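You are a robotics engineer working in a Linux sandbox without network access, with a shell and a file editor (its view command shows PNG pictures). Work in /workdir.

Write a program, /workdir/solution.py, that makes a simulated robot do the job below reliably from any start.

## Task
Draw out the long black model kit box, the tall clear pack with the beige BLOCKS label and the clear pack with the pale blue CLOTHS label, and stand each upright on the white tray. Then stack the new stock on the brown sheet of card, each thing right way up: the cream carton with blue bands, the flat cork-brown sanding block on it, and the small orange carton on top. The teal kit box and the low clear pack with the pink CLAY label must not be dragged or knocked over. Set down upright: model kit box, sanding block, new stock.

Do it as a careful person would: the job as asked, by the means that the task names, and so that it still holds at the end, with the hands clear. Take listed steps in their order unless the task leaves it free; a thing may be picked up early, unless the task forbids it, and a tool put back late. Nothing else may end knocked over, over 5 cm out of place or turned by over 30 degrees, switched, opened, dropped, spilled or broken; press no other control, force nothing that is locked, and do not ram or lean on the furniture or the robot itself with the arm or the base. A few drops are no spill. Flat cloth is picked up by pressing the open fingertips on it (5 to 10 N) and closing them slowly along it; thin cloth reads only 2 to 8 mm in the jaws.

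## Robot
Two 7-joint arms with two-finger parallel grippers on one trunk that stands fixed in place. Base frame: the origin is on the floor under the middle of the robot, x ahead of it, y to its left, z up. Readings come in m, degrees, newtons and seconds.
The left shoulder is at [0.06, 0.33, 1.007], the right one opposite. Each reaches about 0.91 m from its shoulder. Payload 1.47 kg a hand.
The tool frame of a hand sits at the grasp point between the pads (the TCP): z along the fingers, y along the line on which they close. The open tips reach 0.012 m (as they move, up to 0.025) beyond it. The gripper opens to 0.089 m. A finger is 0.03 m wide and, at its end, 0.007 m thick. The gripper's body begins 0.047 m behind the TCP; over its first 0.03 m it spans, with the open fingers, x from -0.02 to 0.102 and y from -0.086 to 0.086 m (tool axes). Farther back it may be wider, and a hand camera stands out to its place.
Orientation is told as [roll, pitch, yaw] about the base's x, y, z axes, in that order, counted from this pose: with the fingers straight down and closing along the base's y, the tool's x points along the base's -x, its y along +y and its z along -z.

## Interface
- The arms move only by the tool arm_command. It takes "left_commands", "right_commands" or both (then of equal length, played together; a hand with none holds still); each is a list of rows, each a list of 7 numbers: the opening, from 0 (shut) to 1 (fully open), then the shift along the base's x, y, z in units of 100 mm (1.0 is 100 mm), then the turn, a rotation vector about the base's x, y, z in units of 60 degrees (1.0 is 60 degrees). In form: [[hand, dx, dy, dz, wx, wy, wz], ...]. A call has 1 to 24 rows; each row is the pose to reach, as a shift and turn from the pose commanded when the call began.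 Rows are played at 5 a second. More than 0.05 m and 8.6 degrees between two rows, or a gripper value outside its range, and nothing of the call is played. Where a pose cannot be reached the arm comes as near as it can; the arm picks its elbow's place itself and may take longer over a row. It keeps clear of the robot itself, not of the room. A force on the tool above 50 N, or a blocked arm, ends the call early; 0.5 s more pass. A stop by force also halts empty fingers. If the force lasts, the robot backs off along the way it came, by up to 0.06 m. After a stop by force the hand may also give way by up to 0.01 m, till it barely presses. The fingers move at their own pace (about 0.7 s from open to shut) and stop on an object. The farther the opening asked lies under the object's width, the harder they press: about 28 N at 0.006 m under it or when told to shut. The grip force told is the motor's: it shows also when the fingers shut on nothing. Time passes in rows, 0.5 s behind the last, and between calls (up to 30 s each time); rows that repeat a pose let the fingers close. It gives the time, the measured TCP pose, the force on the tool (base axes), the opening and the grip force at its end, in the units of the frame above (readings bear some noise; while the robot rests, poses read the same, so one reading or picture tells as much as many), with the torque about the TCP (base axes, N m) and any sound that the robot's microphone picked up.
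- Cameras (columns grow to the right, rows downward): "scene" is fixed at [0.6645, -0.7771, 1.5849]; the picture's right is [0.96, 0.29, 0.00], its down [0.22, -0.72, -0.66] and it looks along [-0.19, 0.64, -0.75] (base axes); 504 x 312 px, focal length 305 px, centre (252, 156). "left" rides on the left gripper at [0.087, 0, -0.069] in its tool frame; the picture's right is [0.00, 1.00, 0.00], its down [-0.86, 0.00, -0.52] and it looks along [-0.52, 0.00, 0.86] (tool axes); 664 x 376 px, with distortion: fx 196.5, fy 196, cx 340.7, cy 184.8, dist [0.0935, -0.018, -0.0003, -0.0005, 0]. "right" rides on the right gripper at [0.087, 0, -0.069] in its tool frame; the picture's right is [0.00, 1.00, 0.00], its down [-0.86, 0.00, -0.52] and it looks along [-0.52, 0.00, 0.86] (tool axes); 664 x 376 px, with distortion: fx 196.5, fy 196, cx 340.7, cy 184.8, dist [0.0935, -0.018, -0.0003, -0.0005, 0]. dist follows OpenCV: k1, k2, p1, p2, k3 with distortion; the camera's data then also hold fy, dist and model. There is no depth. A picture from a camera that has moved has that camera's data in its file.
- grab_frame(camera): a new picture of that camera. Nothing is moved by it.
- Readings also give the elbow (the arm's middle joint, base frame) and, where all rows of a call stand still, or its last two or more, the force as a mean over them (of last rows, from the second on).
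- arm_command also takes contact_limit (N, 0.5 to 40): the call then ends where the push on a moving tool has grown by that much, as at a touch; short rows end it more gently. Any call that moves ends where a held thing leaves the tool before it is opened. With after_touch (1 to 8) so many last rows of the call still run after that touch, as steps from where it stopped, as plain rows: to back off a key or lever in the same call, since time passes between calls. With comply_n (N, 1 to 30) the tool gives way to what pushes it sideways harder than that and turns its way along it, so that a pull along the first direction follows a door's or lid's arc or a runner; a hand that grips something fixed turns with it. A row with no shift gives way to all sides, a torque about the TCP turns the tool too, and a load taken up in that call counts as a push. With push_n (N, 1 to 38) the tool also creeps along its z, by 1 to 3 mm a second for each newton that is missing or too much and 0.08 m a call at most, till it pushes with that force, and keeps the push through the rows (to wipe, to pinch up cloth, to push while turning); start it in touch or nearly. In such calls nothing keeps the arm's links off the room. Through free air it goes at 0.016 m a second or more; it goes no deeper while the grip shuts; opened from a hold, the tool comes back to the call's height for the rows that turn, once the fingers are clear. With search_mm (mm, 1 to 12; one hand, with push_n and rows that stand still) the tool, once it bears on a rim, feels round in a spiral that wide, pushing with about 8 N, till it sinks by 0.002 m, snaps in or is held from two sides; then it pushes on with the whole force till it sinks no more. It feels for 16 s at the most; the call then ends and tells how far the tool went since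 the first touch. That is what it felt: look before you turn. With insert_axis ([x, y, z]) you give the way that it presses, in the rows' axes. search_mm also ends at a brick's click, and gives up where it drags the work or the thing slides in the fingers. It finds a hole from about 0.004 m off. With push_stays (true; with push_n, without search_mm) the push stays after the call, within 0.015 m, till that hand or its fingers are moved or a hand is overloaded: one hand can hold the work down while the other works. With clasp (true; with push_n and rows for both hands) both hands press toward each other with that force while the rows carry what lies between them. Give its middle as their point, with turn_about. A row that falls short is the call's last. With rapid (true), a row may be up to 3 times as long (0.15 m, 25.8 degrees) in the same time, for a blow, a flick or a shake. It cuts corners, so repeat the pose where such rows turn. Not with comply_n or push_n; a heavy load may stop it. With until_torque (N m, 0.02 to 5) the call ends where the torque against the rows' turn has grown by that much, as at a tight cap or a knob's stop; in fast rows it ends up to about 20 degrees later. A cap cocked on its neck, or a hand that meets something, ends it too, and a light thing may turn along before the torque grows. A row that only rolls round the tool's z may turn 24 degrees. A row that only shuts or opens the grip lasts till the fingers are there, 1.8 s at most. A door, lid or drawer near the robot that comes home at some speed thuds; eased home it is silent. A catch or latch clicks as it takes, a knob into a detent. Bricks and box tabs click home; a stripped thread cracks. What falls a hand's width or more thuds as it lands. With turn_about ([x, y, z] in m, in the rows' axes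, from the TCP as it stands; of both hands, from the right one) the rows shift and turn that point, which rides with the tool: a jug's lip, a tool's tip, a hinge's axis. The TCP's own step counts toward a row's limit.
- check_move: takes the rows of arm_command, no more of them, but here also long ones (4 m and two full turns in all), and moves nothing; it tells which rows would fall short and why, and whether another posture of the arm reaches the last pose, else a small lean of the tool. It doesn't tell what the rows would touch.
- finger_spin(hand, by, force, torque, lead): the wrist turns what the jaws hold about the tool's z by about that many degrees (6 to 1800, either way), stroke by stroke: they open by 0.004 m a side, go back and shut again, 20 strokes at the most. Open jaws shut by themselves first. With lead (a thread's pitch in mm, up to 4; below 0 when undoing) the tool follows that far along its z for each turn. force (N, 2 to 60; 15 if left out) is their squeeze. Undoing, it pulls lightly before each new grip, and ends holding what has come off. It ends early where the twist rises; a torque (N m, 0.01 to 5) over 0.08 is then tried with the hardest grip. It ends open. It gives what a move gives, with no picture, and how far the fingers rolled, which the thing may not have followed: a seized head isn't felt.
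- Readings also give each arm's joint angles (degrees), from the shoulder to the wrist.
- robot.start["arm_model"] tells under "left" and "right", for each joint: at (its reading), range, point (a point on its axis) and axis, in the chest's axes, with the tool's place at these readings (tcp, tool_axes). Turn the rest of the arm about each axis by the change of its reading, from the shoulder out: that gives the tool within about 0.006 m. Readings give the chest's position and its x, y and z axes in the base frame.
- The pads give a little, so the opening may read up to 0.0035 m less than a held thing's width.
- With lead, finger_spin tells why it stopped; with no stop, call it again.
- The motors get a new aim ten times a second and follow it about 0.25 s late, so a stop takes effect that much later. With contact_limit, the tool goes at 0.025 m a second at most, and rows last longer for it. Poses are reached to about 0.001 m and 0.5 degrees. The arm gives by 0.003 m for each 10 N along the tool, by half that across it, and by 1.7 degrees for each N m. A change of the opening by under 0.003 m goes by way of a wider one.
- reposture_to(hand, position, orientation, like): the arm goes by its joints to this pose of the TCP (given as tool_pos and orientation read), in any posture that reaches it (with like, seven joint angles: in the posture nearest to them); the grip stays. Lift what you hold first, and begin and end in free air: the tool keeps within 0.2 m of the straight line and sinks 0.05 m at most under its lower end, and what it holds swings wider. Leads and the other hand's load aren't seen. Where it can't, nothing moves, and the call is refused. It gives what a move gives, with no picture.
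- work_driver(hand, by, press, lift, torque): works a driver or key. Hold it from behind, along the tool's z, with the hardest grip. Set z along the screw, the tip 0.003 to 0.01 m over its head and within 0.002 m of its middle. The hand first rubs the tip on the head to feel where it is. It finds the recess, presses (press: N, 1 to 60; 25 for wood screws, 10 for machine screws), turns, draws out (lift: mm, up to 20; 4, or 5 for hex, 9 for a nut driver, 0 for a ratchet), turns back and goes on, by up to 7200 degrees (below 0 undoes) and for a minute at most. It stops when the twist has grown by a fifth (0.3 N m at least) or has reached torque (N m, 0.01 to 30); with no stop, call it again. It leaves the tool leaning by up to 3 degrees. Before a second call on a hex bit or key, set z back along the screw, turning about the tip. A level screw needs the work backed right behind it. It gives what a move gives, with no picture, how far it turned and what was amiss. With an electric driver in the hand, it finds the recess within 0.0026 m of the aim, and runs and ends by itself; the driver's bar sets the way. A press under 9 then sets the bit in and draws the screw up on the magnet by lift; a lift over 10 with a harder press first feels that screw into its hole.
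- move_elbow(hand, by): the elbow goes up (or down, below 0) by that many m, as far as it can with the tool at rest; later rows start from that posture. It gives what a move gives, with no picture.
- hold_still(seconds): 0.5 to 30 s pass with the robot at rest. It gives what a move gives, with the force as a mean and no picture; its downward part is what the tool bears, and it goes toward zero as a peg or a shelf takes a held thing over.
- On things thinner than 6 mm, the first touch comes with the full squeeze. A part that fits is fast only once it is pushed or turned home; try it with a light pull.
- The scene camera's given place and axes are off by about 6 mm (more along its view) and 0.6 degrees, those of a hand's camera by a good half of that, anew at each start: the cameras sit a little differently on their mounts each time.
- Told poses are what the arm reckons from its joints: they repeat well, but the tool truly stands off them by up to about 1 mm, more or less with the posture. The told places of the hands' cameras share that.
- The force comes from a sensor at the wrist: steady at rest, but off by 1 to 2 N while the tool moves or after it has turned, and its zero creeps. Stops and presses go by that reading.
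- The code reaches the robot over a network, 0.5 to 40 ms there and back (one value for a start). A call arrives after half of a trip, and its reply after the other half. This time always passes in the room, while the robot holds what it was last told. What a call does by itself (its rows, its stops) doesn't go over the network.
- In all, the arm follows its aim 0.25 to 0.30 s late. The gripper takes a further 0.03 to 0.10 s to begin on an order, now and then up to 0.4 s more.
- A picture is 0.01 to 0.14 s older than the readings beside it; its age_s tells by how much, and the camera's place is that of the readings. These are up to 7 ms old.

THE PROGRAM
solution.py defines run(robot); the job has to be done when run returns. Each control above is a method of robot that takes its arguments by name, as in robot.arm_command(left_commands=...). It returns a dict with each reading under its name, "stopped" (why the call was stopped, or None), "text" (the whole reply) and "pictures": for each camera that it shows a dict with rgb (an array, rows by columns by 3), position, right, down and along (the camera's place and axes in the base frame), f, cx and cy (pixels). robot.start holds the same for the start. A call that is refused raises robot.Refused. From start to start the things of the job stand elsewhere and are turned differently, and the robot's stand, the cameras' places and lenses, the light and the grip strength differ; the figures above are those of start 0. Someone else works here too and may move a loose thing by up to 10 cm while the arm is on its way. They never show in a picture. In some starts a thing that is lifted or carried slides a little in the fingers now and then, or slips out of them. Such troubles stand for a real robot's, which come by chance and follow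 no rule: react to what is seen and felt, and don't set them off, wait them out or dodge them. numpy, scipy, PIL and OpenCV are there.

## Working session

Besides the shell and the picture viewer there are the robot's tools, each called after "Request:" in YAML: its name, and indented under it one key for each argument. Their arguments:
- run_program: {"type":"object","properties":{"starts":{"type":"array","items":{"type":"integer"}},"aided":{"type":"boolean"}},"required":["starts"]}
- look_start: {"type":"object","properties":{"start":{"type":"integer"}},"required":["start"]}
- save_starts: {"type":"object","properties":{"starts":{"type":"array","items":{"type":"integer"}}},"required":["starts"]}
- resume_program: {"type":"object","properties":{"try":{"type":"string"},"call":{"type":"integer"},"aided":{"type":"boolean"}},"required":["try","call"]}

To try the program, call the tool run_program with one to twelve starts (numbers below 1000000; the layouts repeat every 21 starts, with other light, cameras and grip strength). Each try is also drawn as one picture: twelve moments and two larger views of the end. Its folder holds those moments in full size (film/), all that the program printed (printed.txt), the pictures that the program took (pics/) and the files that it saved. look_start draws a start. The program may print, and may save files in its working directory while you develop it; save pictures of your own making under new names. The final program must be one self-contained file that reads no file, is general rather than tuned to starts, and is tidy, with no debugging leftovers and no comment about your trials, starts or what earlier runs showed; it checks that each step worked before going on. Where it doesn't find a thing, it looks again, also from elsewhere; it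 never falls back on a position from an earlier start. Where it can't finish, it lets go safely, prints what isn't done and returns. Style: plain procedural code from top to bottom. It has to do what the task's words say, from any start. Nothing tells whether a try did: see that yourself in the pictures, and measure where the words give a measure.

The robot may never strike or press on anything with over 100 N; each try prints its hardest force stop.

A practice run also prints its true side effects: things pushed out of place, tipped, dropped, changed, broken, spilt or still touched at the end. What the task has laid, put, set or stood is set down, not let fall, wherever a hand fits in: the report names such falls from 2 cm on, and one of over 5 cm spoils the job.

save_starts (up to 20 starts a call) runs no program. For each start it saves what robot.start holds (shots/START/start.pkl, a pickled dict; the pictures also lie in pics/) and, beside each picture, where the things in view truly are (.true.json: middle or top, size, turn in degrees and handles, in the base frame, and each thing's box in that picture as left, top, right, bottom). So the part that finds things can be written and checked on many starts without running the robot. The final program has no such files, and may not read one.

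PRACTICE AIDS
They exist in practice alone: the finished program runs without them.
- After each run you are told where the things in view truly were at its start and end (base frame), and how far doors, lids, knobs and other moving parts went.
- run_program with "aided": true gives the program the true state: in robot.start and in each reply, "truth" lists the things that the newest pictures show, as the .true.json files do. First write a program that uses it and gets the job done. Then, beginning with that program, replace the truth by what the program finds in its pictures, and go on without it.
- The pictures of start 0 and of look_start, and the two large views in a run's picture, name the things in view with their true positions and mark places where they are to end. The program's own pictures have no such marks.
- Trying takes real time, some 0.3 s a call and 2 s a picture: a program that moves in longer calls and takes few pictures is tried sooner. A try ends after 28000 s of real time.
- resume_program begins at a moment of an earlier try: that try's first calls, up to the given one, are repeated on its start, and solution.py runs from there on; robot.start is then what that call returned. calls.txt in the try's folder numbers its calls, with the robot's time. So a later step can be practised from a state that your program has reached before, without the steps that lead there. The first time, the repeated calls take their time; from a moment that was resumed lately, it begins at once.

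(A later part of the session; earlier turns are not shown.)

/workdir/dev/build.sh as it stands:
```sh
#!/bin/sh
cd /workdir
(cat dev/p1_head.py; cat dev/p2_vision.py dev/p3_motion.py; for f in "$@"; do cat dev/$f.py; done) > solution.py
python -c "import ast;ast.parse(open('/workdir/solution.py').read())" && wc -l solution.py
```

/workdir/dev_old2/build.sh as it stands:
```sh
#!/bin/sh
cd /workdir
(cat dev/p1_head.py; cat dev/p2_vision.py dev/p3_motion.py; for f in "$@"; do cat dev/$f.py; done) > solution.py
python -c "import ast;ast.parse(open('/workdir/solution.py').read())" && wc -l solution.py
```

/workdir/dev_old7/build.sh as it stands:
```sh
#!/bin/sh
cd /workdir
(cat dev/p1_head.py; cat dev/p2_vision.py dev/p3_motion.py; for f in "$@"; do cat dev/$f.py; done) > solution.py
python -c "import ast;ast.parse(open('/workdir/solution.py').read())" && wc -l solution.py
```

```bash
cd /workdir && for s in 400 403 405; do echo == $s; awk '/^ *(advance|grasp|put_down|lower|release|slide_clear|review|set_aside)|^##/{a=b;b=c;c=$0} /T clay/{print a "|" b "|" c "|" $0}' runs/041_start$s/log.txt | tr -s ' ' | cut -c1-150; done; grep -B3 'fell short' runs/041_start405/log.txt | cut -c1-200; dev/build.sh spy x_lean
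```

```text
== 400
 release|advance blocks| grasp blocks| T clay [0.52, -0.169, 0.823] 0.0 6
== 403
 release|advance cloths| grasp cloths| T clay [0.471, -0.169, 0.823] 0.0 6
== 405
      T blocks [0.603, 0.022, 1.096] 247.0 17 inhand [17.0, 1.0, 20.0] est [16.0, 0.0, 19.0]
    87 201.8 r [0.5851, 0.0287, 1.1143] [-1.4, 3.6, 156.0] F [-0.5, 0.0, -1.1] [0.0, -0.04, 0.01] g 0.0803 18.0  ('right hand out of reach, approached as far as the arm can', 'row 1 (row 1: the arm is
      T blocks [0.601, 0.021, 1.096] 245.0 17 inhand [16.0, 1.0, 19.0] est [16.0, 0.0, 19.0]
## Looking again: the right hand fell short of its goal
1582 solution.py
```

Request:
run_program:
  starts: [408,409,410,411,412,413,414,415]
  aided: true

```text
start 408: the program ran to its end; ended at 409 s after 204 calls; force stops 0; side effects: none; picture: runs/042_start408/film.png
truly, at the start (base frame, m): model kit box middle [0.52, -0.028, 0.892], turned -90.0 degrees; drying tray middle [0.56, -0.361, 0.806], turned 0.0 degrees; sanding block pack middle [0.505, -0.096, 0.859], turned -90.0 degrees; cloth pack middle [0.515, -0.156, 0.844], turned -90.0 degrees; putty box middle [0.461, 0.197, 0.838], turned -40.0 degrees; cardboard sheet middle [0.55, -0.05, 0.802], turned 0.0 degrees; sanding block middle [0.628, 0.191, 0.815], turned 98.0 degrees; sanding sponge pack middle [0.514, 0.403, 0.822], turned 123.0 degrees; model kit box middle [0.58, 0.055, 0.894], turned -90.0 degrees; clay pack middle [0.52, -0.215, 0.823], turned 0.0 degrees; cockpit print middle [0.79, -0.08, 0.918], turned -90.0 degrees
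truly, at the end (base frame, m): model kit box middle [0.559, -0.424, 0.892], turned -90.0 degrees; drying tray middle [0.56, -0.361, 0.806], turned 0.0 degrees; sanding block pack middle [0.63, -0.289, 0.859], turned -90.0 degrees; cloth pack middle [0.488, -0.309, 0.844], turned 0.0 degrees; putty box middle [0.514, -0.088, 0.842], turned 0.0 degrees; cardboard sheet middle [0.55, -0.05, 0.802], turned 0.0 degrees; sanding block middle [0.515, -0.088, 0.895], turned 0.0 degrees; sanding sponge pack middle [0.516, -0.088, 0.932], turned 90.0 degrees; model kit box middle [0.58, 0.055, 0.894], turned -90.0 degrees; clay pack middle [0.52, -0.215, 0.823], turned 0.0 degrees; support raft middle [0.45, -0.6, 0.812], turned -90.0 degrees; printed hull middle [0.55, -0.65, 0.815], turned -90.0 degrees
truly, parts that move: curing chamber door turns from 0 (shut) to 115 (open) degrees: 0 at the start, 0 to 0 on the way, 0 at the end
leaned
the left hand met something
the orange carton is not where it was
The job is done.
EV slide:blocks:7 slide:cloths:8 cloths~19mm@ LEAN:cloths:e2:0:teal cloths^0/0 slide:cream:13 cork~10mm@ slide:cork:9 orange~62mm@grasp orange orange~20mm@review | calls 204 real 925

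start 409: the program ran to its end; ended at 481 s after 247 calls; force stops 0; side effects: none; picture: runs/042_start409/film.png
truly, at the start (base frame, m): model kit box middle [0.47, 0.022, 0.892], turned -90.0 degrees; drying tray middle [0.51, -0.311, 0.806], turned 0.0 degrees; sanding block pack middle [0.455, -0.046, 0.859], turned -90.0 degrees; cloth pack middle [0.465, -0.106, 0.844], turned -90.0 degrees; putty box middle [0.437, 0.28, 0.838], turned -58.0 degrees; cardboard sheet middle [0.5, 0.0, 0.802], turned 0.0 degrees; sanding block middle [0.558, 0.241, 0.815], turned -84.0 degrees; sanding sponge pack middle [0.463, 0.434, 0.822], turned -33.0 degrees; model kit box middle [0.53, 0.105, 0.894], turned -90.0 degrees; clay pack middle [0.47, -0.165, 0.823], turned 0.0 degrees; printed cockpit middle [0.72, 0.21, 0.814], turned -70.0 degrees; printed turret middle [0.72, 0.29, 0.817], turned -70.0 degrees; steel parts tray middle [0.72, 0.25, 0.81], turned -88.0 degrees; turret print middle [0.74, 0.032, 0.921], turned -90.0 degrees; printed cockpit middle [0.67, 0.47, 0.812], turned -90.0 degrees; cockpit print middle [0.74, -0.03, 0.918], turned -90.0 degrees
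truly, at the end (base frame, m): model kit box middle [0.51, -0.374, 0.892], turned -89.0 degrees; drying tray middle [0.511, -0.311, 0.806], turned 0.0 degrees; sanding block pack middle [0.581, -0.242, 0.859], turned -90.0 degrees; cloth pack middle [0.44, -0.24, 0.844], turned -90.0 degrees; putty box middle [0.464, -0.04, 0.842], turned 0.0 degrees; cardboard sheet middle [0.5, 0.0, 0.802], turned 0.0 degrees; sanding block middle [0.465, -0.04, 0.895], turned -180.0 degrees; sanding sponge pack middle [0.466, -0.04, 0.932], turned -91.0 degrees; model kit box middle [0.53, 0.105, 0.894], turned -90.0 degrees; clay pack middle [0.47, -0.165, 0.823], turned 0.0 degrees; support raft middle [0.4, -0.55, 0.812], turned -90.0 degrees; printed hull middle [0.5, -0.6, 0.815], turned -90.0 degrees; printed cockpit middle [0.67, 0.47, 0.812], turned -90.0 degrees; masking tape middle [0.64, -0.575, 0.809], turned -90.0 degrees
truly, parts that move: curing chamber door turns from 0 (shut) to 115 (open) degrees: 0 at the start, 0 to 0 on the way, 0 at the end; kitchen scale tare button slides from 0 (shut) to 2 (open) mm: -0 at the start, -0 to -0 on the way, -0 at the end
leaned
The job is done.
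EV LEAN:blocks:e0:36:cloths blocks^37/36 blocks^0/0 LEAN:cream:e2:22:cork cream^22/22 cork~44mm@ LEAN:cork:e2:0:orange cork^0/0 | calls 247 real 1010

start 410: the program ran to its end; ended at 401 s after 203 calls; force stops 0; side effects: none; picture: runs/042_start410/film.png
truly, at the start (base frame, m): model kit box middle [0.57, -0.028, 0.892], turned -90.0 degrees; drying tray middle [0.61, -0.361, 0.806], turned 0.0 degrees; sanding block pack middle [0.555, -0.096, 0.859], turned -90.0 degrees; cloth pack middle [0.565, -0.156, 0.844], turned -90.0 degrees; putty box middle [0.537, 0.184, 0.838], turned 11.0 degrees; cardboard sheet middle [0.6, -0.05, 0.802], turned 0.0 degrees; sanding block middle [0.684, 0.274, 0.815], turned 67.0 degrees; sanding sponge pack middle [0.59, 0.469, 0.822], turned 121.0 degrees; model kit box middle [0.63, 0.055, 0.894], turned -90.0 degrees; clay pack middle [0.57, -0.215, 0.823], turned 0.0 degrees
truly, at the end (base frame, m): model kit box middle [0.61, -0.423, 0.892], turned -90.0 degrees; drying tray middle [0.61, -0.361, 0.806], turned 0.0 degrees; sanding block pack middle [0.68, -0.288, 0.859], turned -90.0 degrees; cloth pack middle [0.539, -0.312, 0.844], turned -180.0 degrees; putty box middle [0.566, -0.088, 0.842], turned 0.0 degrees; cardboard sheet middle [0.6, -0.05, 0.802], turned 0.0 degrees; sanding block middle [0.564, -0.089, 0.895], turned 0.0 degrees; sanding sponge pack middle [0.565, -0.088, 0.932], turned 90.0 degrees; model kit box middle [0.63, 0.055, 0.894], turned -90.0 degrees; clay pack middle [0.57, -0.216, 0.823], turned 0.0 degrees; support raft middle [0.5, -0.6, 0.812], turned -90.0 degrees; printed hull middle [0.6, -0.65, 0.815], turned -90.0 degrees
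truly, parts that move: curing chamber door turns from 0 (shut) to 115 (open) degrees: 0 at the start, 0 to 0 on the way, 0 at the end; kitchen scale tare button slides from 0 (shut) to 2 (open) mm: -0 at the start, -0 to -0 on the way, -0 at the end
leaned
the sanding block is not where it was
the left hand fell short of its goal
The job is done.
EV slide:black:8 cloths~20mm@ LEAN:cloths:e2:0:clay cloths^0/0 cream~7mm@grasp cream cork~59mm@grasp cork cork~37mm@review | calls 203 real 879

start 411: the program ran to its end; ended at 477 s after 243 calls; force stops 0; side effects: none; picture: runs/042_start411/film.png
truly, at the start (base frame, m): model kit box middle [0.52, 0.022, 0.892], turned -90.0 degrees; drying tray middle [0.56, -0.311, 0.806], turned 0.0 degrees; sanding block pack middle [0.505, -0.046, 0.859], turned -90.0 degrees; cloth pack middle [0.515, -0.106, 0.844], turned -90.0 degrees; putty box middle [0.492, 0.284, 0.838], turned 175.0 degrees; cardboard sheet middle [0.55, 0.0, 0.802], turned 0.0 degrees; sanding block middle [0.624, 0.375, 0.815], turned 125.0 degrees; sanding sponge pack middle [0.504, 0.447, 0.822], turned 37.0 degrees; model kit box middle [0.58, 0.105, 0.894], turned -90.0 degrees; clay pack middle [0.52, -0.165, 0.823], turned 0.0 degrees
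truly, at the end (base frame, m): model kit box middle [0.559, -0.374, 0.892], turned -90.0 degrees; drying tray middle [0.56, -0.311, 0.806], turned 0.0 degrees; sanding block pack middle [0.63, -0.239, 0.859], turned -90.0 degrees; cloth pack middle [0.488, -0.26, 0.844], turned -179.0 degrees; putty box middle [0.51, -0.039, 0.842], turned 0.0 degrees; cardboard sheet middle [0.55, 0.0, 0.802], turned 0.0 degrees; sanding block middle [0.512, -0.039, 0.895], turned 180.0 degrees; sanding sponge pack middle [0.512, -0.04, 0.932], turned 90.0 degrees; model kit box middle [0.58, 0.105, 0.894], turned -90.0 degrees; clay pack middle [0.52, -0.169, 0.823], turned 0.0 degrees; support raft middle [0.45, -0.55, 0.812], turned -90.0 degrees; printed hull middle [0.55, -0.6, 0.815], turned -90.0 degrees
truly, parts that move: curing chamber door turns from 0 (shut) to 115 (open) degrees: 0 at the start, 0 to 0 on the way, 0 at the end
leaned
The job is done.
EV cloths~22mm@ LEAN:cloths:e2:0:clay cloths^0/0 LEAN:cream:e2:30:orange cream^30/30 slide:cream:17 cream^0/0 slide:cream:-17 cork~21mm@ LEAN:cork:e2:0:orange cork^0/0 | calls 243 real 941

start 412: the program ran to its end; ended at 465 s after 223 calls; force stops 0; side effects: none; picture: runs/042_start412/film.png
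truly, at the start (base frame, m): model kit box middle [0.47, -0.028, 0.892], turned -90.0 degrees; drying tray middle [0.51, -0.361, 0.806], turned 0.0 degrees; sanding block pack middle [0.455, -0.096, 0.859], turned -90.0 degrees; cloth pack middle [0.465, -0.156, 0.844], turned -90.0 degrees; putty box middle [0.399, 0.196, 0.838], turned -102.0 degrees; cardboard sheet middle [0.5, -0.05, 0.802], turned 0.0 degrees; sanding block middle [0.57, 0.283, 0.815], turned 3.0 degrees; sanding sponge pack middle [0.42, 0.499, 0.822], turned -136.0 degrees; model kit box middle [0.53, 0.055, 0.894], turned -90.0 degrees; clay pack middle [0.47, -0.215, 0.823], turned 0.0 degrees; printed turret middle [0.72, 0.24, 0.817], turned -70.0 degrees; printed cockpit middle [0.72, 0.16, 0.814], turned -70.0 degrees; steel parts tray middle [0.72, 0.2, 0.81], turned -88.0 degrees; printed cockpit middle [0.67, 0.42, 0.812], turned -90.0 degrees; turret print middle [0.74, -0.018, 0.921], turned -90.0 degrees; loaded build plate middle [0.74, -0.05, 0.856], turned -90.0 degrees
truly, at the end (base frame, m): model kit box middle [0.51, -0.424, 0.892], turned -90.0 degrees; drying tray middle [0.51, -0.361, 0.806], turned 0.0 degrees; sanding block pack middle [0.579, -0.289, 0.859], turned -89.0 degrees; cloth pack middle [0.44, -0.29, 0.844], turned -90.0 degrees; putty box middle [0.465, -0.09, 0.842], turned 0.0 degrees; cardboard sheet middle [0.5, -0.05, 0.802], turned 0.0 degrees; sanding block middle [0.463, -0.09, 0.895], turned 0.0 degrees; sanding sponge pack middle [0.464, -0.09, 0.932], turned -90.0 degrees; model kit box middle [0.53, 0.055, 0.894], turned -90.0 degrees; clay pack middle [0.47, -0.215, 0.823], turned 0.0 degrees; support raft middle [0.4, -0.6, 0.812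], turned -90.0 degrees; printed hull middle [0.5, -0.65, 0.815], turned -90.0 degrees; printed cockpit middle [0.67, 0.42, 0.812], turned -90.0 degrees; printed collar middle [0.67, 0.51, 0.813], turned -50.0 degrees
truly, parts that move: curing chamber door turns from 0 (shut) to 115 (open) degrees: 0 at the start, 0 to 0 on the way, 0 at the end
leaned
the sanding block slipped out of the fingers
The job is done.
EV blocks~24mm@ LEAN:blocks:e2:0:teal blocks^0/0 LEAN:cream:e2:25:cork cream^25/25 slide:cream:11 slide:cream:6 thud@168 cork^0/0 slide:cork:-268 slide:cork:18 | calls 223 real 1013

start 413: the program ran to its end; ended at 410 s after 207 calls; force stops 0; side effects: none; picture: runs/042_start413/film.png
truly, at the start (base frame, m): model kit box middle [0.57, 0.072, 0.892], turned -90.0 degrees; drying tray middle [0.61, -0.261, 0.806], turned 0.0 degrees; sanding block pack middle [0.555, 0.004, 0.859], turned -90.0 degrees; cloth pack middle [0.565, -0.056, 0.844], turned -90.0 degrees; putty box middle [0.525, 0.511, 0.838], turned -11.0 degrees; cardboard sheet middle [0.6, 0.05, 0.802], turned 0.0 degrees; sanding block middle [0.67, 0.256, 0.815], turned -5.0 degrees; sanding sponge pack middle [0.664, 0.627, 0.822], turned -113.0 degrees; model kit box middle [0.63, 0.155, 0.894], turned -90.0 degrees; clay pack middle [0.57, -0.115, 0.823], turned 0.0 degrees
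truly, at the end (base frame, m): model kit box middle [0.609, -0.324, 0.892], turned -90.0 degrees; drying tray middle [0.61, -0.261, 0.806], turned 0.0 degrees; sanding block pack middle [0.679, -0.19, 0.859], turned -90.0 degrees; cloth pack middle [0.54, -0.188, 0.844], turned -89.0 degrees; putty box middle [0.564, 0.012, 0.842], turned 0.0 degrees; cardboard sheet middle [0.6, 0.05, 0.802], turned 0.0 degrees; sanding block middle [0.563, 0.012, 0.895], turned 0.0 degrees; sanding sponge pack middle [0.565, 0.013, 0.932], turned -90.0 degrees; model kit box middle [0.63, 0.155, 0.894], turned -90.0 degrees; clay pack middle [0.57, -0.115, 0.823], turned 0.0 degrees; support raft middle [0.5, -0.5, 0.812], turned -90.0 degrees; printed hull middle [0.6, -0.55, 0.815], turned -90.0 degrees
leaned
the left hand fell short of its goal
The job is done.
EV slide:black:6 slide:black:-7 slide:black:7 blocks~24mm@ LEAN:blocks:e2:0:teal blocks^0/0 cork~26mm@slide_clear cork cork~9mm@grasp cork | calls 207 real 865

start 414: the program ran to its end; ended at 436 s after 227 calls; force stops 0; side effects: block pack tipped; picture: runs/042_start414/film.png
truly, at the start (base frame, m): model kit box middle [0.47, 0.022, 0.892], turned -90.0 degrees; drying tray middle [0.51, -0.311, 0.806], turned 0.0 degrees; sanding block pack middle [0.455, -0.046, 0.859], turned -90.0 degrees; cloth pack middle [0.465, -0.106, 0.844], turned -90.0 degrees; putty box middle [0.465, 0.392, 0.838], turned -172.0 degrees; cardboard sheet middle [0.5, 0.0, 0.802], turned 0.0 degrees; sanding block middle [0.563, 0.213, 0.815], turned -165.0 degrees; sanding sponge pack middle [0.443, 0.484, 0.822], turned 103.0 degrees; model kit box middle [0.53, 0.105, 0.894], turned -90.0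 degrees; clay pack middle [0.47, -0.165, 0.823], turned 0.0 degrees; cockpit print middle [0.74, -0.03, 0.918], turned -90.0 degrees
truly, at the end (base frame, m): model kit box middle [0.512, -0.375, 0.892], turned -90.0 degrees; drying tray middle [0.511, -0.312, 0.806], turned 0.0 degrees; sanding block pack middle [0.586, -0.032, 0.844], turned -166.0 degrees; cloth pack middle [0.465, -0.106, 0.844], turned -90.0 degrees; putty box middle [0.465, 0.392, 0.838], turned -172.0 degrees; cardboard sheet middle [0.5, 0.0, 0.802], turned 0.0 degrees; sanding block middle [0.563, 0.213, 0.815], turned -165.0 degrees; sanding sponge pack middle [0.443, 0.484, 0.822], turned 103.0 degrees; model kit box middle [0.53, 0.105, 0.894], turned -90.0 degrees; clay pack middle [0.47, -0.165, 0.823], turned 0.0 degrees; support raft middle [0.4, -0.55, 0.812], turned -90.0 degrees; printed hull middle [0.5, -0.6, 0.815], turned -90.0 degrees; printed cockpit middle [0.67, 0.47, 0.812], turned -90.0 degrees; masking tape middle [0.64, -0.575, 0.809], turned -90.0 degrees
truly, parts that move: curing chamber door turns from 0 (shut) to 115 (open) degrees: 0 at the start, 0 to 0 on the way, 0 at the end; kitchen scale tare button slides from 0 (shut) to 2 (open) mm: -0 at the start, -0 to -0 on the way, -0 at the end
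leaned
the fingers met something on their way round the BLOCKS pack
the right hand fell short of its goal
While clearing the hands: the right hand fell short of its g
Not done: the BLOCKS pack on the tray; the CLOTHS pack on th
EV blocks~52mm@ LEAN:blocks:e2:90:cloths blocks^90/90 blocks~40mm@slide_clear blocks blocks^90/90 blocks~6mm@grasp blocks blocks^90/90 blocks^90/90 blocks~33mm@slide_clear blocks blocks^90/90 blocks~22mm@release | calls 227 real 929

start 415: the program ran to its end; ended at 487 s after 245 calls; force stops 0; side effects: none; picture: runs/042_start415/film.png
truly, at the start (base frame, m): model kit box middle [0.52, 0.022, 0.892], turned -90.0 degrees; drying tray middle [0.56, -0.311, 0.806], turned 0.0 degrees; sanding block pack middle [0.653, -0.095, 0.859], turned -11.0 degrees; cloth pack middle [0.472, -0.073, 0.844], turned -79.0 degrees; putty box middle [0.448, 0.354, 0.838], turned -147.0 degrees; cardboard sheet middle [0.55, 0.0, 0.802], turned 0.0 degrees; sanding block middle [0.617, 0.311, 0.815], turned -122.0 degrees; sanding sponge pack middle [0.431, 0.545, 0.822], turned 30.0 degrees; model kit box middle [0.58, 0.105, 0.894], turned -90.0 degrees; clay pack middle [0.52, -0.166, 0.823], turned 0.0 degrees
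truly, at the end (base frame, m): model kit box middle [0.558, -0.375, 0.892], turned -90.0 degrees; drying tray middle [0.56, -0.311, 0.806], turned 0.0 degrees; sanding block pack middle [0.629, -0.242, 0.859], turned -90.0 degrees; cloth pack middle [0.489, -0.262, 0.844], turned 0.0 degrees; putty box middle [0.516, -0.041, 0.842], turned 0.0 degrees; cardboard sheet middle [0.55, 0.0, 0.802], turned 0.0 degrees; sanding block middle [0.516, -0.041, 0.895], turned 180.0 degrees; sanding sponge pack middle [0.516, -0.041, 0.932], turned -90.0 degrees; model kit box middle [0.58, 0.105, 0.894], turned -90.0 degrees; clay pack middle [0.52, -0.166, 0.823], turned 0.0 degrees; support raft middle [0.45, -0.55, 0.812], turned -90.0 degrees; printed hull middle [0.55, -0.6, 0.815], turned -90.0 degrees
truly, parts that move: curing chamber door turns from 0 (shut) to 115 (open) degrees: 0 at the start, 0 to 0 on the way, 0 at the end; kitchen scale tare button slides from 0 (shut) to 2 (open) mm: -0 at the start, -0 to -0 on the way, -0 at the end; top drawer slides from 0 (shut) to 340 (open) mm: 0 at the start, 0 to 0 on the way, 0 at the end
leaned
The job is done.
EV cloths~35mm@ LEAN:cloths:e2:0:teal cloths^0/0 cream~9mm@ LEAN:cream:e2:39:orange cream^39/39 cream^0/0 cork~17mm@ LEAN:cork:e2:2:teal cork^0/2 | calls 245 real 958
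```

```bash
cd /workdir && ls && wc -l dev/p*.py && cat dev/build.sh && tail -n 80 runs/042_start414/log.txt | cut -c1-220
```

```text
dev
dev_old1
dev_old2
dev_old3
dev_old4
dev_old5
dev_old6
dev_old7
pics
runs
shots
solution.py
start0
v
  186 dev/p1_head.py
  461 dev/p2_vision.py
  829 dev/p3_motion.py
 1476 total
#!/bin/sh
cd /workdir
(cat dev/p1_head.py; cat dev/p2_vision.py dev/p3_motion.py; for f in "$@"; do cat dev/$f.py; done) > solution.py
python -c "import ast;ast.parse(open('/workdir/solution.py').read())" && wc -l solution.py
    206 392.1 r [0.4507, -0.0572, 1.1817] [0.1, 17.8, 176.3] F [-0.5, -0.5, -0.8] [0.07, -0.01, 0.03] g 0.0557 17.0 
      T blocks [0.49, -0.058, 1.157] 178.0 118 inhand [30.0, -2.0, 36.0] est [29.0, -0.0, 34.0]
    207 shot 55 right
    208 394.5 r [0.5219, -0.1925, 1.1812] [0.0, 18.2, -163.3] F [-0.5, -0.7, -0.7] [0.09, -0.01, 0.05] g 0.0557 17.4 
      T blocks [0.559, -0.18, 1.156] 198.0 118 inhand [29.0, -1.0, 36.0] est [29.0, -0.0, 34.0]
    209 shot 56 right
    210 396.8 r [0.5368, -0.3448, 1.1814] [-0.2, 17.9, -143.8] F [-0.4, 0.2, -0.9] [-0.06, -0.03, -0.01] g 0.0557 17.2 
      T blocks [0.567, -0.32, 1.157] 218.0 118 inhand [30.0, -2.0, 35.0] est [29.0, -0.0, 34.0]
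    211 shot 57 right
      V sought_near cloths cloths 0.81 [0, 1, 0] -0.1
      V sought_near tray tray 0.74 [0, -1, 1] -0.6
      V sought_near card card 0.91 [1, -1, 0] 0.1
      W review ('teal', [-1, -1, 1], 0.0) ('cloths', [0, 1, 0], -0.1) ('clay', [1, -3, 1], 0.1) ('cream', [-1, 1, 0], -0.5) ('cork', [-2, 2, 0], 0.3) ('orange', [-1, 2, 1], 0.3) ('tray', [0, 0, 1], 0.1) ('card', [1, 1, 0
set_aside
      G blocks ([-0.0, 0.0, 0.025], [0.0, -0.0, -1.0], np.float64(0.075), np.float64(0.055))
      G blocks ([-0.0, 0.0, 0.025], [0.0, -0.0, -1.0], np.float64(0.075), np.float64(0.055))
      G blocks ([-0.0, 0.0, 0.025], [0.0, -0.0, -1.0], np.float64(0.075), np.float64(0.055))
      G blocks ([-0.0, 0.0, 0.025], [0.0, -0.0, -1.0], np.float64(0.075), np.float64(0.055))
      G blocks ([-0.0, 0.0, 0.025], [0.0, -0.0, -1.0], np.float64(0.075), np.float64(0.055))
      G blocks ([-0.0, 0.0, 0.025], [0.0, -0.0, -1.0], np.float64(0.075), np.float64(0.055))
      G blocks ([-0.0, 0.0, 0.025], [0.0, -0.0, -1.0], np.float64(0.075), np.float64(0.055))
      G blocks ([-0.0, 0.0, 0.025], [0.0, -0.0, -1.0], np.float64(0.075), np.float64(0.055))
      G blocks ([-0.0, 0.0, 0.025], [0.0, -0.0, -1.0], np.float64(0.075), np.float64(0.055))
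      G blocks ([-0.0, 0.0, 0.025], [0.0, -0.0, -1.0], np.float64(0.075), np.float64(0.055))
      G blocks ([-0.0, 0.0, 0.025], [0.0, -0.0, -1.0], np.float64(0.075), np.float64(0.055))
      G blocks ([-0.0, 0.0, 0.025], [0.0, -0.0, -1.0], np.float64(0.075), np.float64(0.055))
      G blocks ([-0.0, 0.0, 0.025], [0.0, -0.0, -1.0], np.float64(0.075), np.float64(0.055))
      G blocks ([-0.0, 0.0, 0.025], [0.0, -0.0, -1.0], np.float64(0.075), np.float64(0.055))
      G blocks ([-0.0, 0.0, 0.025], [0.0, -0.0, -1.0], np.float64(0.075), np.float64(0.055))
      G blocks ([-0.0, 0.0, 0.025], [0.0, -0.0, -1.0], np.float64(0.075), np.float64(0.055))
      G blocks ([-0.0, 0.0, 0.025], [0.0, -0.0, -1.0], np.float64(0.075), np.float64(0.055))
      G blocks ([-0.0, 0.0, 0.025], [0.0, -0.0, -1.0], np.float64(0.075), np.float64(0.055))
      G blocks ([-0.0, 0.0, 0.025], [0.0, -0.0, -1.0], np.float64(0.075), np.float64(0.055))
      G blocks ([-0.0, 0.0, 0.025], [0.0, -0.0, -1.0], np.float64(0.075), np.float64(0.055))
      G blocks ([-0.0, 0.0, 0.025], [0.0, -0.0, -1.0], np.float64(0.075), np.float64(0.055))
      G blocks ([-0.0, 0.0, 0.025], [0.0, -0.0, -1.0], np.float64(0.075), np.float64(0.055))
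      G blocks ([-0.0, 0.0, 0.025], [0.0, -0.0, -1.0], np.float64(0.075), np.float64(0.055))
      G blocks ([-0.0, 0.0, 0.025], [0.0, -0.0, -1.0], np.float64(0.075), np.float64(0.055))
      R [0.6, -0.029, 0.859] [[-0.55, 0.83, -0.0], [-0.83, -0.55, 0.0], [0.0, 0.0, 1.0]]
 put_down
    212 401.3 r [0.5371, -0.3449, 1.1895] [-0.2, 17.8, -143.3] F [-0.7, -0.2, -1.0] [0.0, -0.07, 0.0] g 0.0557 17.6 
      T blocks [0.568, -0.32, 1.165] 218.0 118 inhand [30.0, -1.0, 35.0] est [29.0, -0.0, 34.0]
    213 404.2 r [0.5696, -0.1816, 1.1789] [-9.7, -13.3, 172.8] F [-0.4, -0.9, -1.0] [0.12, -0.05, -0.02] g 0.0557 17.4  ('right hand out of reach, approached as far as the arm can', 'row 12 (row 12: joint 1 at its end (1
      T blocks [0.591, -0.177, 1.138] 171.0 147 inhand [30.0, -1.0, 36.0] est [29.0, -0.0, 34.0]
    214 405.2 r [0.5692, -0.1752, 1.1777] [-10.1, -14.3, 171.0] F [-0.5, -0.7, -0.4] [0.05, -0.09, -0.02] g 0.0557 16.9  ('right hand out of reach, approached as far as the arm can', 'row 1 (row 1: joint 1 at its end (1 
      T blocks [0.59, -0.171, 1.136] 169.0 148 inhand [30.0, -1.0, 36.0] est [29.0, -0.0, 34.0]
## While clearing the hands: the right hand fell short of its goal
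put_down
    215 406.2 r [0.5683, -0.1757, 1.1805] [-10.3, -14.1, 171.1] F [-0.3, -0.8, -0.7] [0.1, -0.05, -0.03] g 0.0557 17.0  ('right hand out of reach, approached as far as the arm can', 'row 2 (row 2: joint 1 at its end (1 i
      T blocks [0.589, -0.171, 1.139] 169.0 148 inhand [29.0, -1.0, 36.0] est [29.0, -0.0, 34.0]
    216 406.9 r [0.5675, -0.1748, 1.1812] [-10.4, -14.1, 171.1] F [-0.3, -0.8, -0.9] [0.11, -0.05, -0.03] g 0.0557 17.6  ('right hand out of reach, approached as far as the arm can', 'row 1 (row 1: joint 1 at its end (1 
    217 412.3 r [0.5847, -0.0889, 1.0858] [-1.1, 40.1, -81.3] F [-0.1, 0.2, -1.0] [-0.11, -0.04, 0.01] g 0.0557 17.6 
      T blocks [0.576, -0.044, 1.078] -79.0 96 inhand [30.0, -1.0, 35.0] est [29.0, -0.0, 34.0]
    218 413.4 r [0.5869, -0.0813, 1.0781] [-0.2, 44.8, -71.8] F [0.0, 0.2, -0.8] [-0.11, -0.05, 0.02] g 0.0557 16.6 
      T blocks [0.571, -0.037, 1.074] -70.0 91 inhand [30.0, -1.0, 36.0] est [29.0, -0.0, 34.0]
    219 move_elbow t: 414.7
left_tool_pos: [0.3793, 0.42, 1.1297]
left_orientation: [0.0, -0.2, -179.8]
left_ft_force: [-0.2, 0.2, -0.5]
left_ft_torque: [-0.02, -0.08, 0.03]
left_finger_gap: 0.0888
left_finger_force: 0.0
left_joint angles: [10.8, -28.6, -18.7, 115.3, -8.8, 92.2, -5.9]
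left_elbow: [-0.0319, 0.3648, 1.2
    220 416.7 r [0.5855, -0.0809, 0.9313] [-0.1, 45.1, -70.9] F [-0.3, 0.3, -0.8] [-0.14, -0.09, -0.01] g 0.0557 17.2 
      T blocks [0.569, -0.037, 0.927] -69.0 91 inhand [30.0, -1.0, 36.0] est [29.0, -0.0, 34.0]
 lower
    221 422.4 r [0.5937, -0.0725, 0.8794] [2.8, 44.6, -69.2] F [0.0, -0.1, -1.6] [-0.02, -0.01, -0.01] g 0.0557 17.1 stopped in row 23 (right hand): the arm was blocked (forearm on something o ('the right forearm leant o
      T blocks [0.578, -0.029, 0.875] -69.0 91 inhand [30.0, -1.0, 36.0] est [29.0, -0.0, 34.0]
    222 424.9 r [0.5955, -0.0738, 0.8672] [4.2, 43.9, -68.3] F [-0.3, -0.2, -0.2] [-0.09, -0.08, -0.04] g 0.0557 16.9 stopped in row 10 (right hand): the arm was blocked (forearm on something o ('the right forearm leant 
      T blocks [0.58, -0.03, 0.863] -69.0 92 inhand [31.0, -1.0, 35.0] est [29.0, -0.0, 34.0]
    223 426.7 r [0.5973, -0.0726, 0.8691] [5.1, 44.0, -67.5] F [0.4, 0.4, -1.4] [-0.07, 0.02, 0.04] g 0.0557 16.8 stopped in row 7 (right hand): the arm was blocked (forearm on something ou ('the right forearm leant on s
      T blocks [0.581, -0.029, 0.865] -69.0 92 inhand [31.0, -2.0, 35.0] est [29.0, -0.0, 34.0]
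 release
    224 427.6 r [0.5978, -0.0726, 0.8697] [4.8, 44.2, -67.7] F [0.3, 0.2, -0.2] [-0.01, 0.04, 0.04] g 0.0749 0.0  ('the right forearm leant on something, up to 14 N', '') ('hardest press of base, trunk or arm so far', '5
      T blocks [0.586, -0.032, 0.844] -76.0 90
    225 429.4 r [0.5974, -0.0744, 0.9344] [4.2, 44.3, -68.2] F [-0.2, 0.3, 0.1] [-0.04, -0.02, -0.01] g 0.0749 0.1  ('the right forearm leant on something, up to 13 N', '') ('hardest press of base, trunk or arm so far', 
    226 430.9 r [0.5968, -0.0742, 1.0602] [4.4, 44.4, -68.1] F [0.4, 0.0, 0.0] [0.0, 0.04, 0.03] g 0.0749 0.1  ('hardest press of base, trunk or arm so far', '58 N')
    227 435.9 r [0.3504, -0.5002, 1.1298] [0.0, -0.1, -180.0] F [0.0, 0.1, 0.2] [-0.02, 0.02, 0.0] g 0.0749 0.0  ('hardest press of base, trunk or arm so far', '58 N')
## Not done: the BLOCKS pack on the tray; the CLOTHS pack on the tray; the cream carton on the card; the sanding block on the cream carton; the orange carton on the sanding block
```

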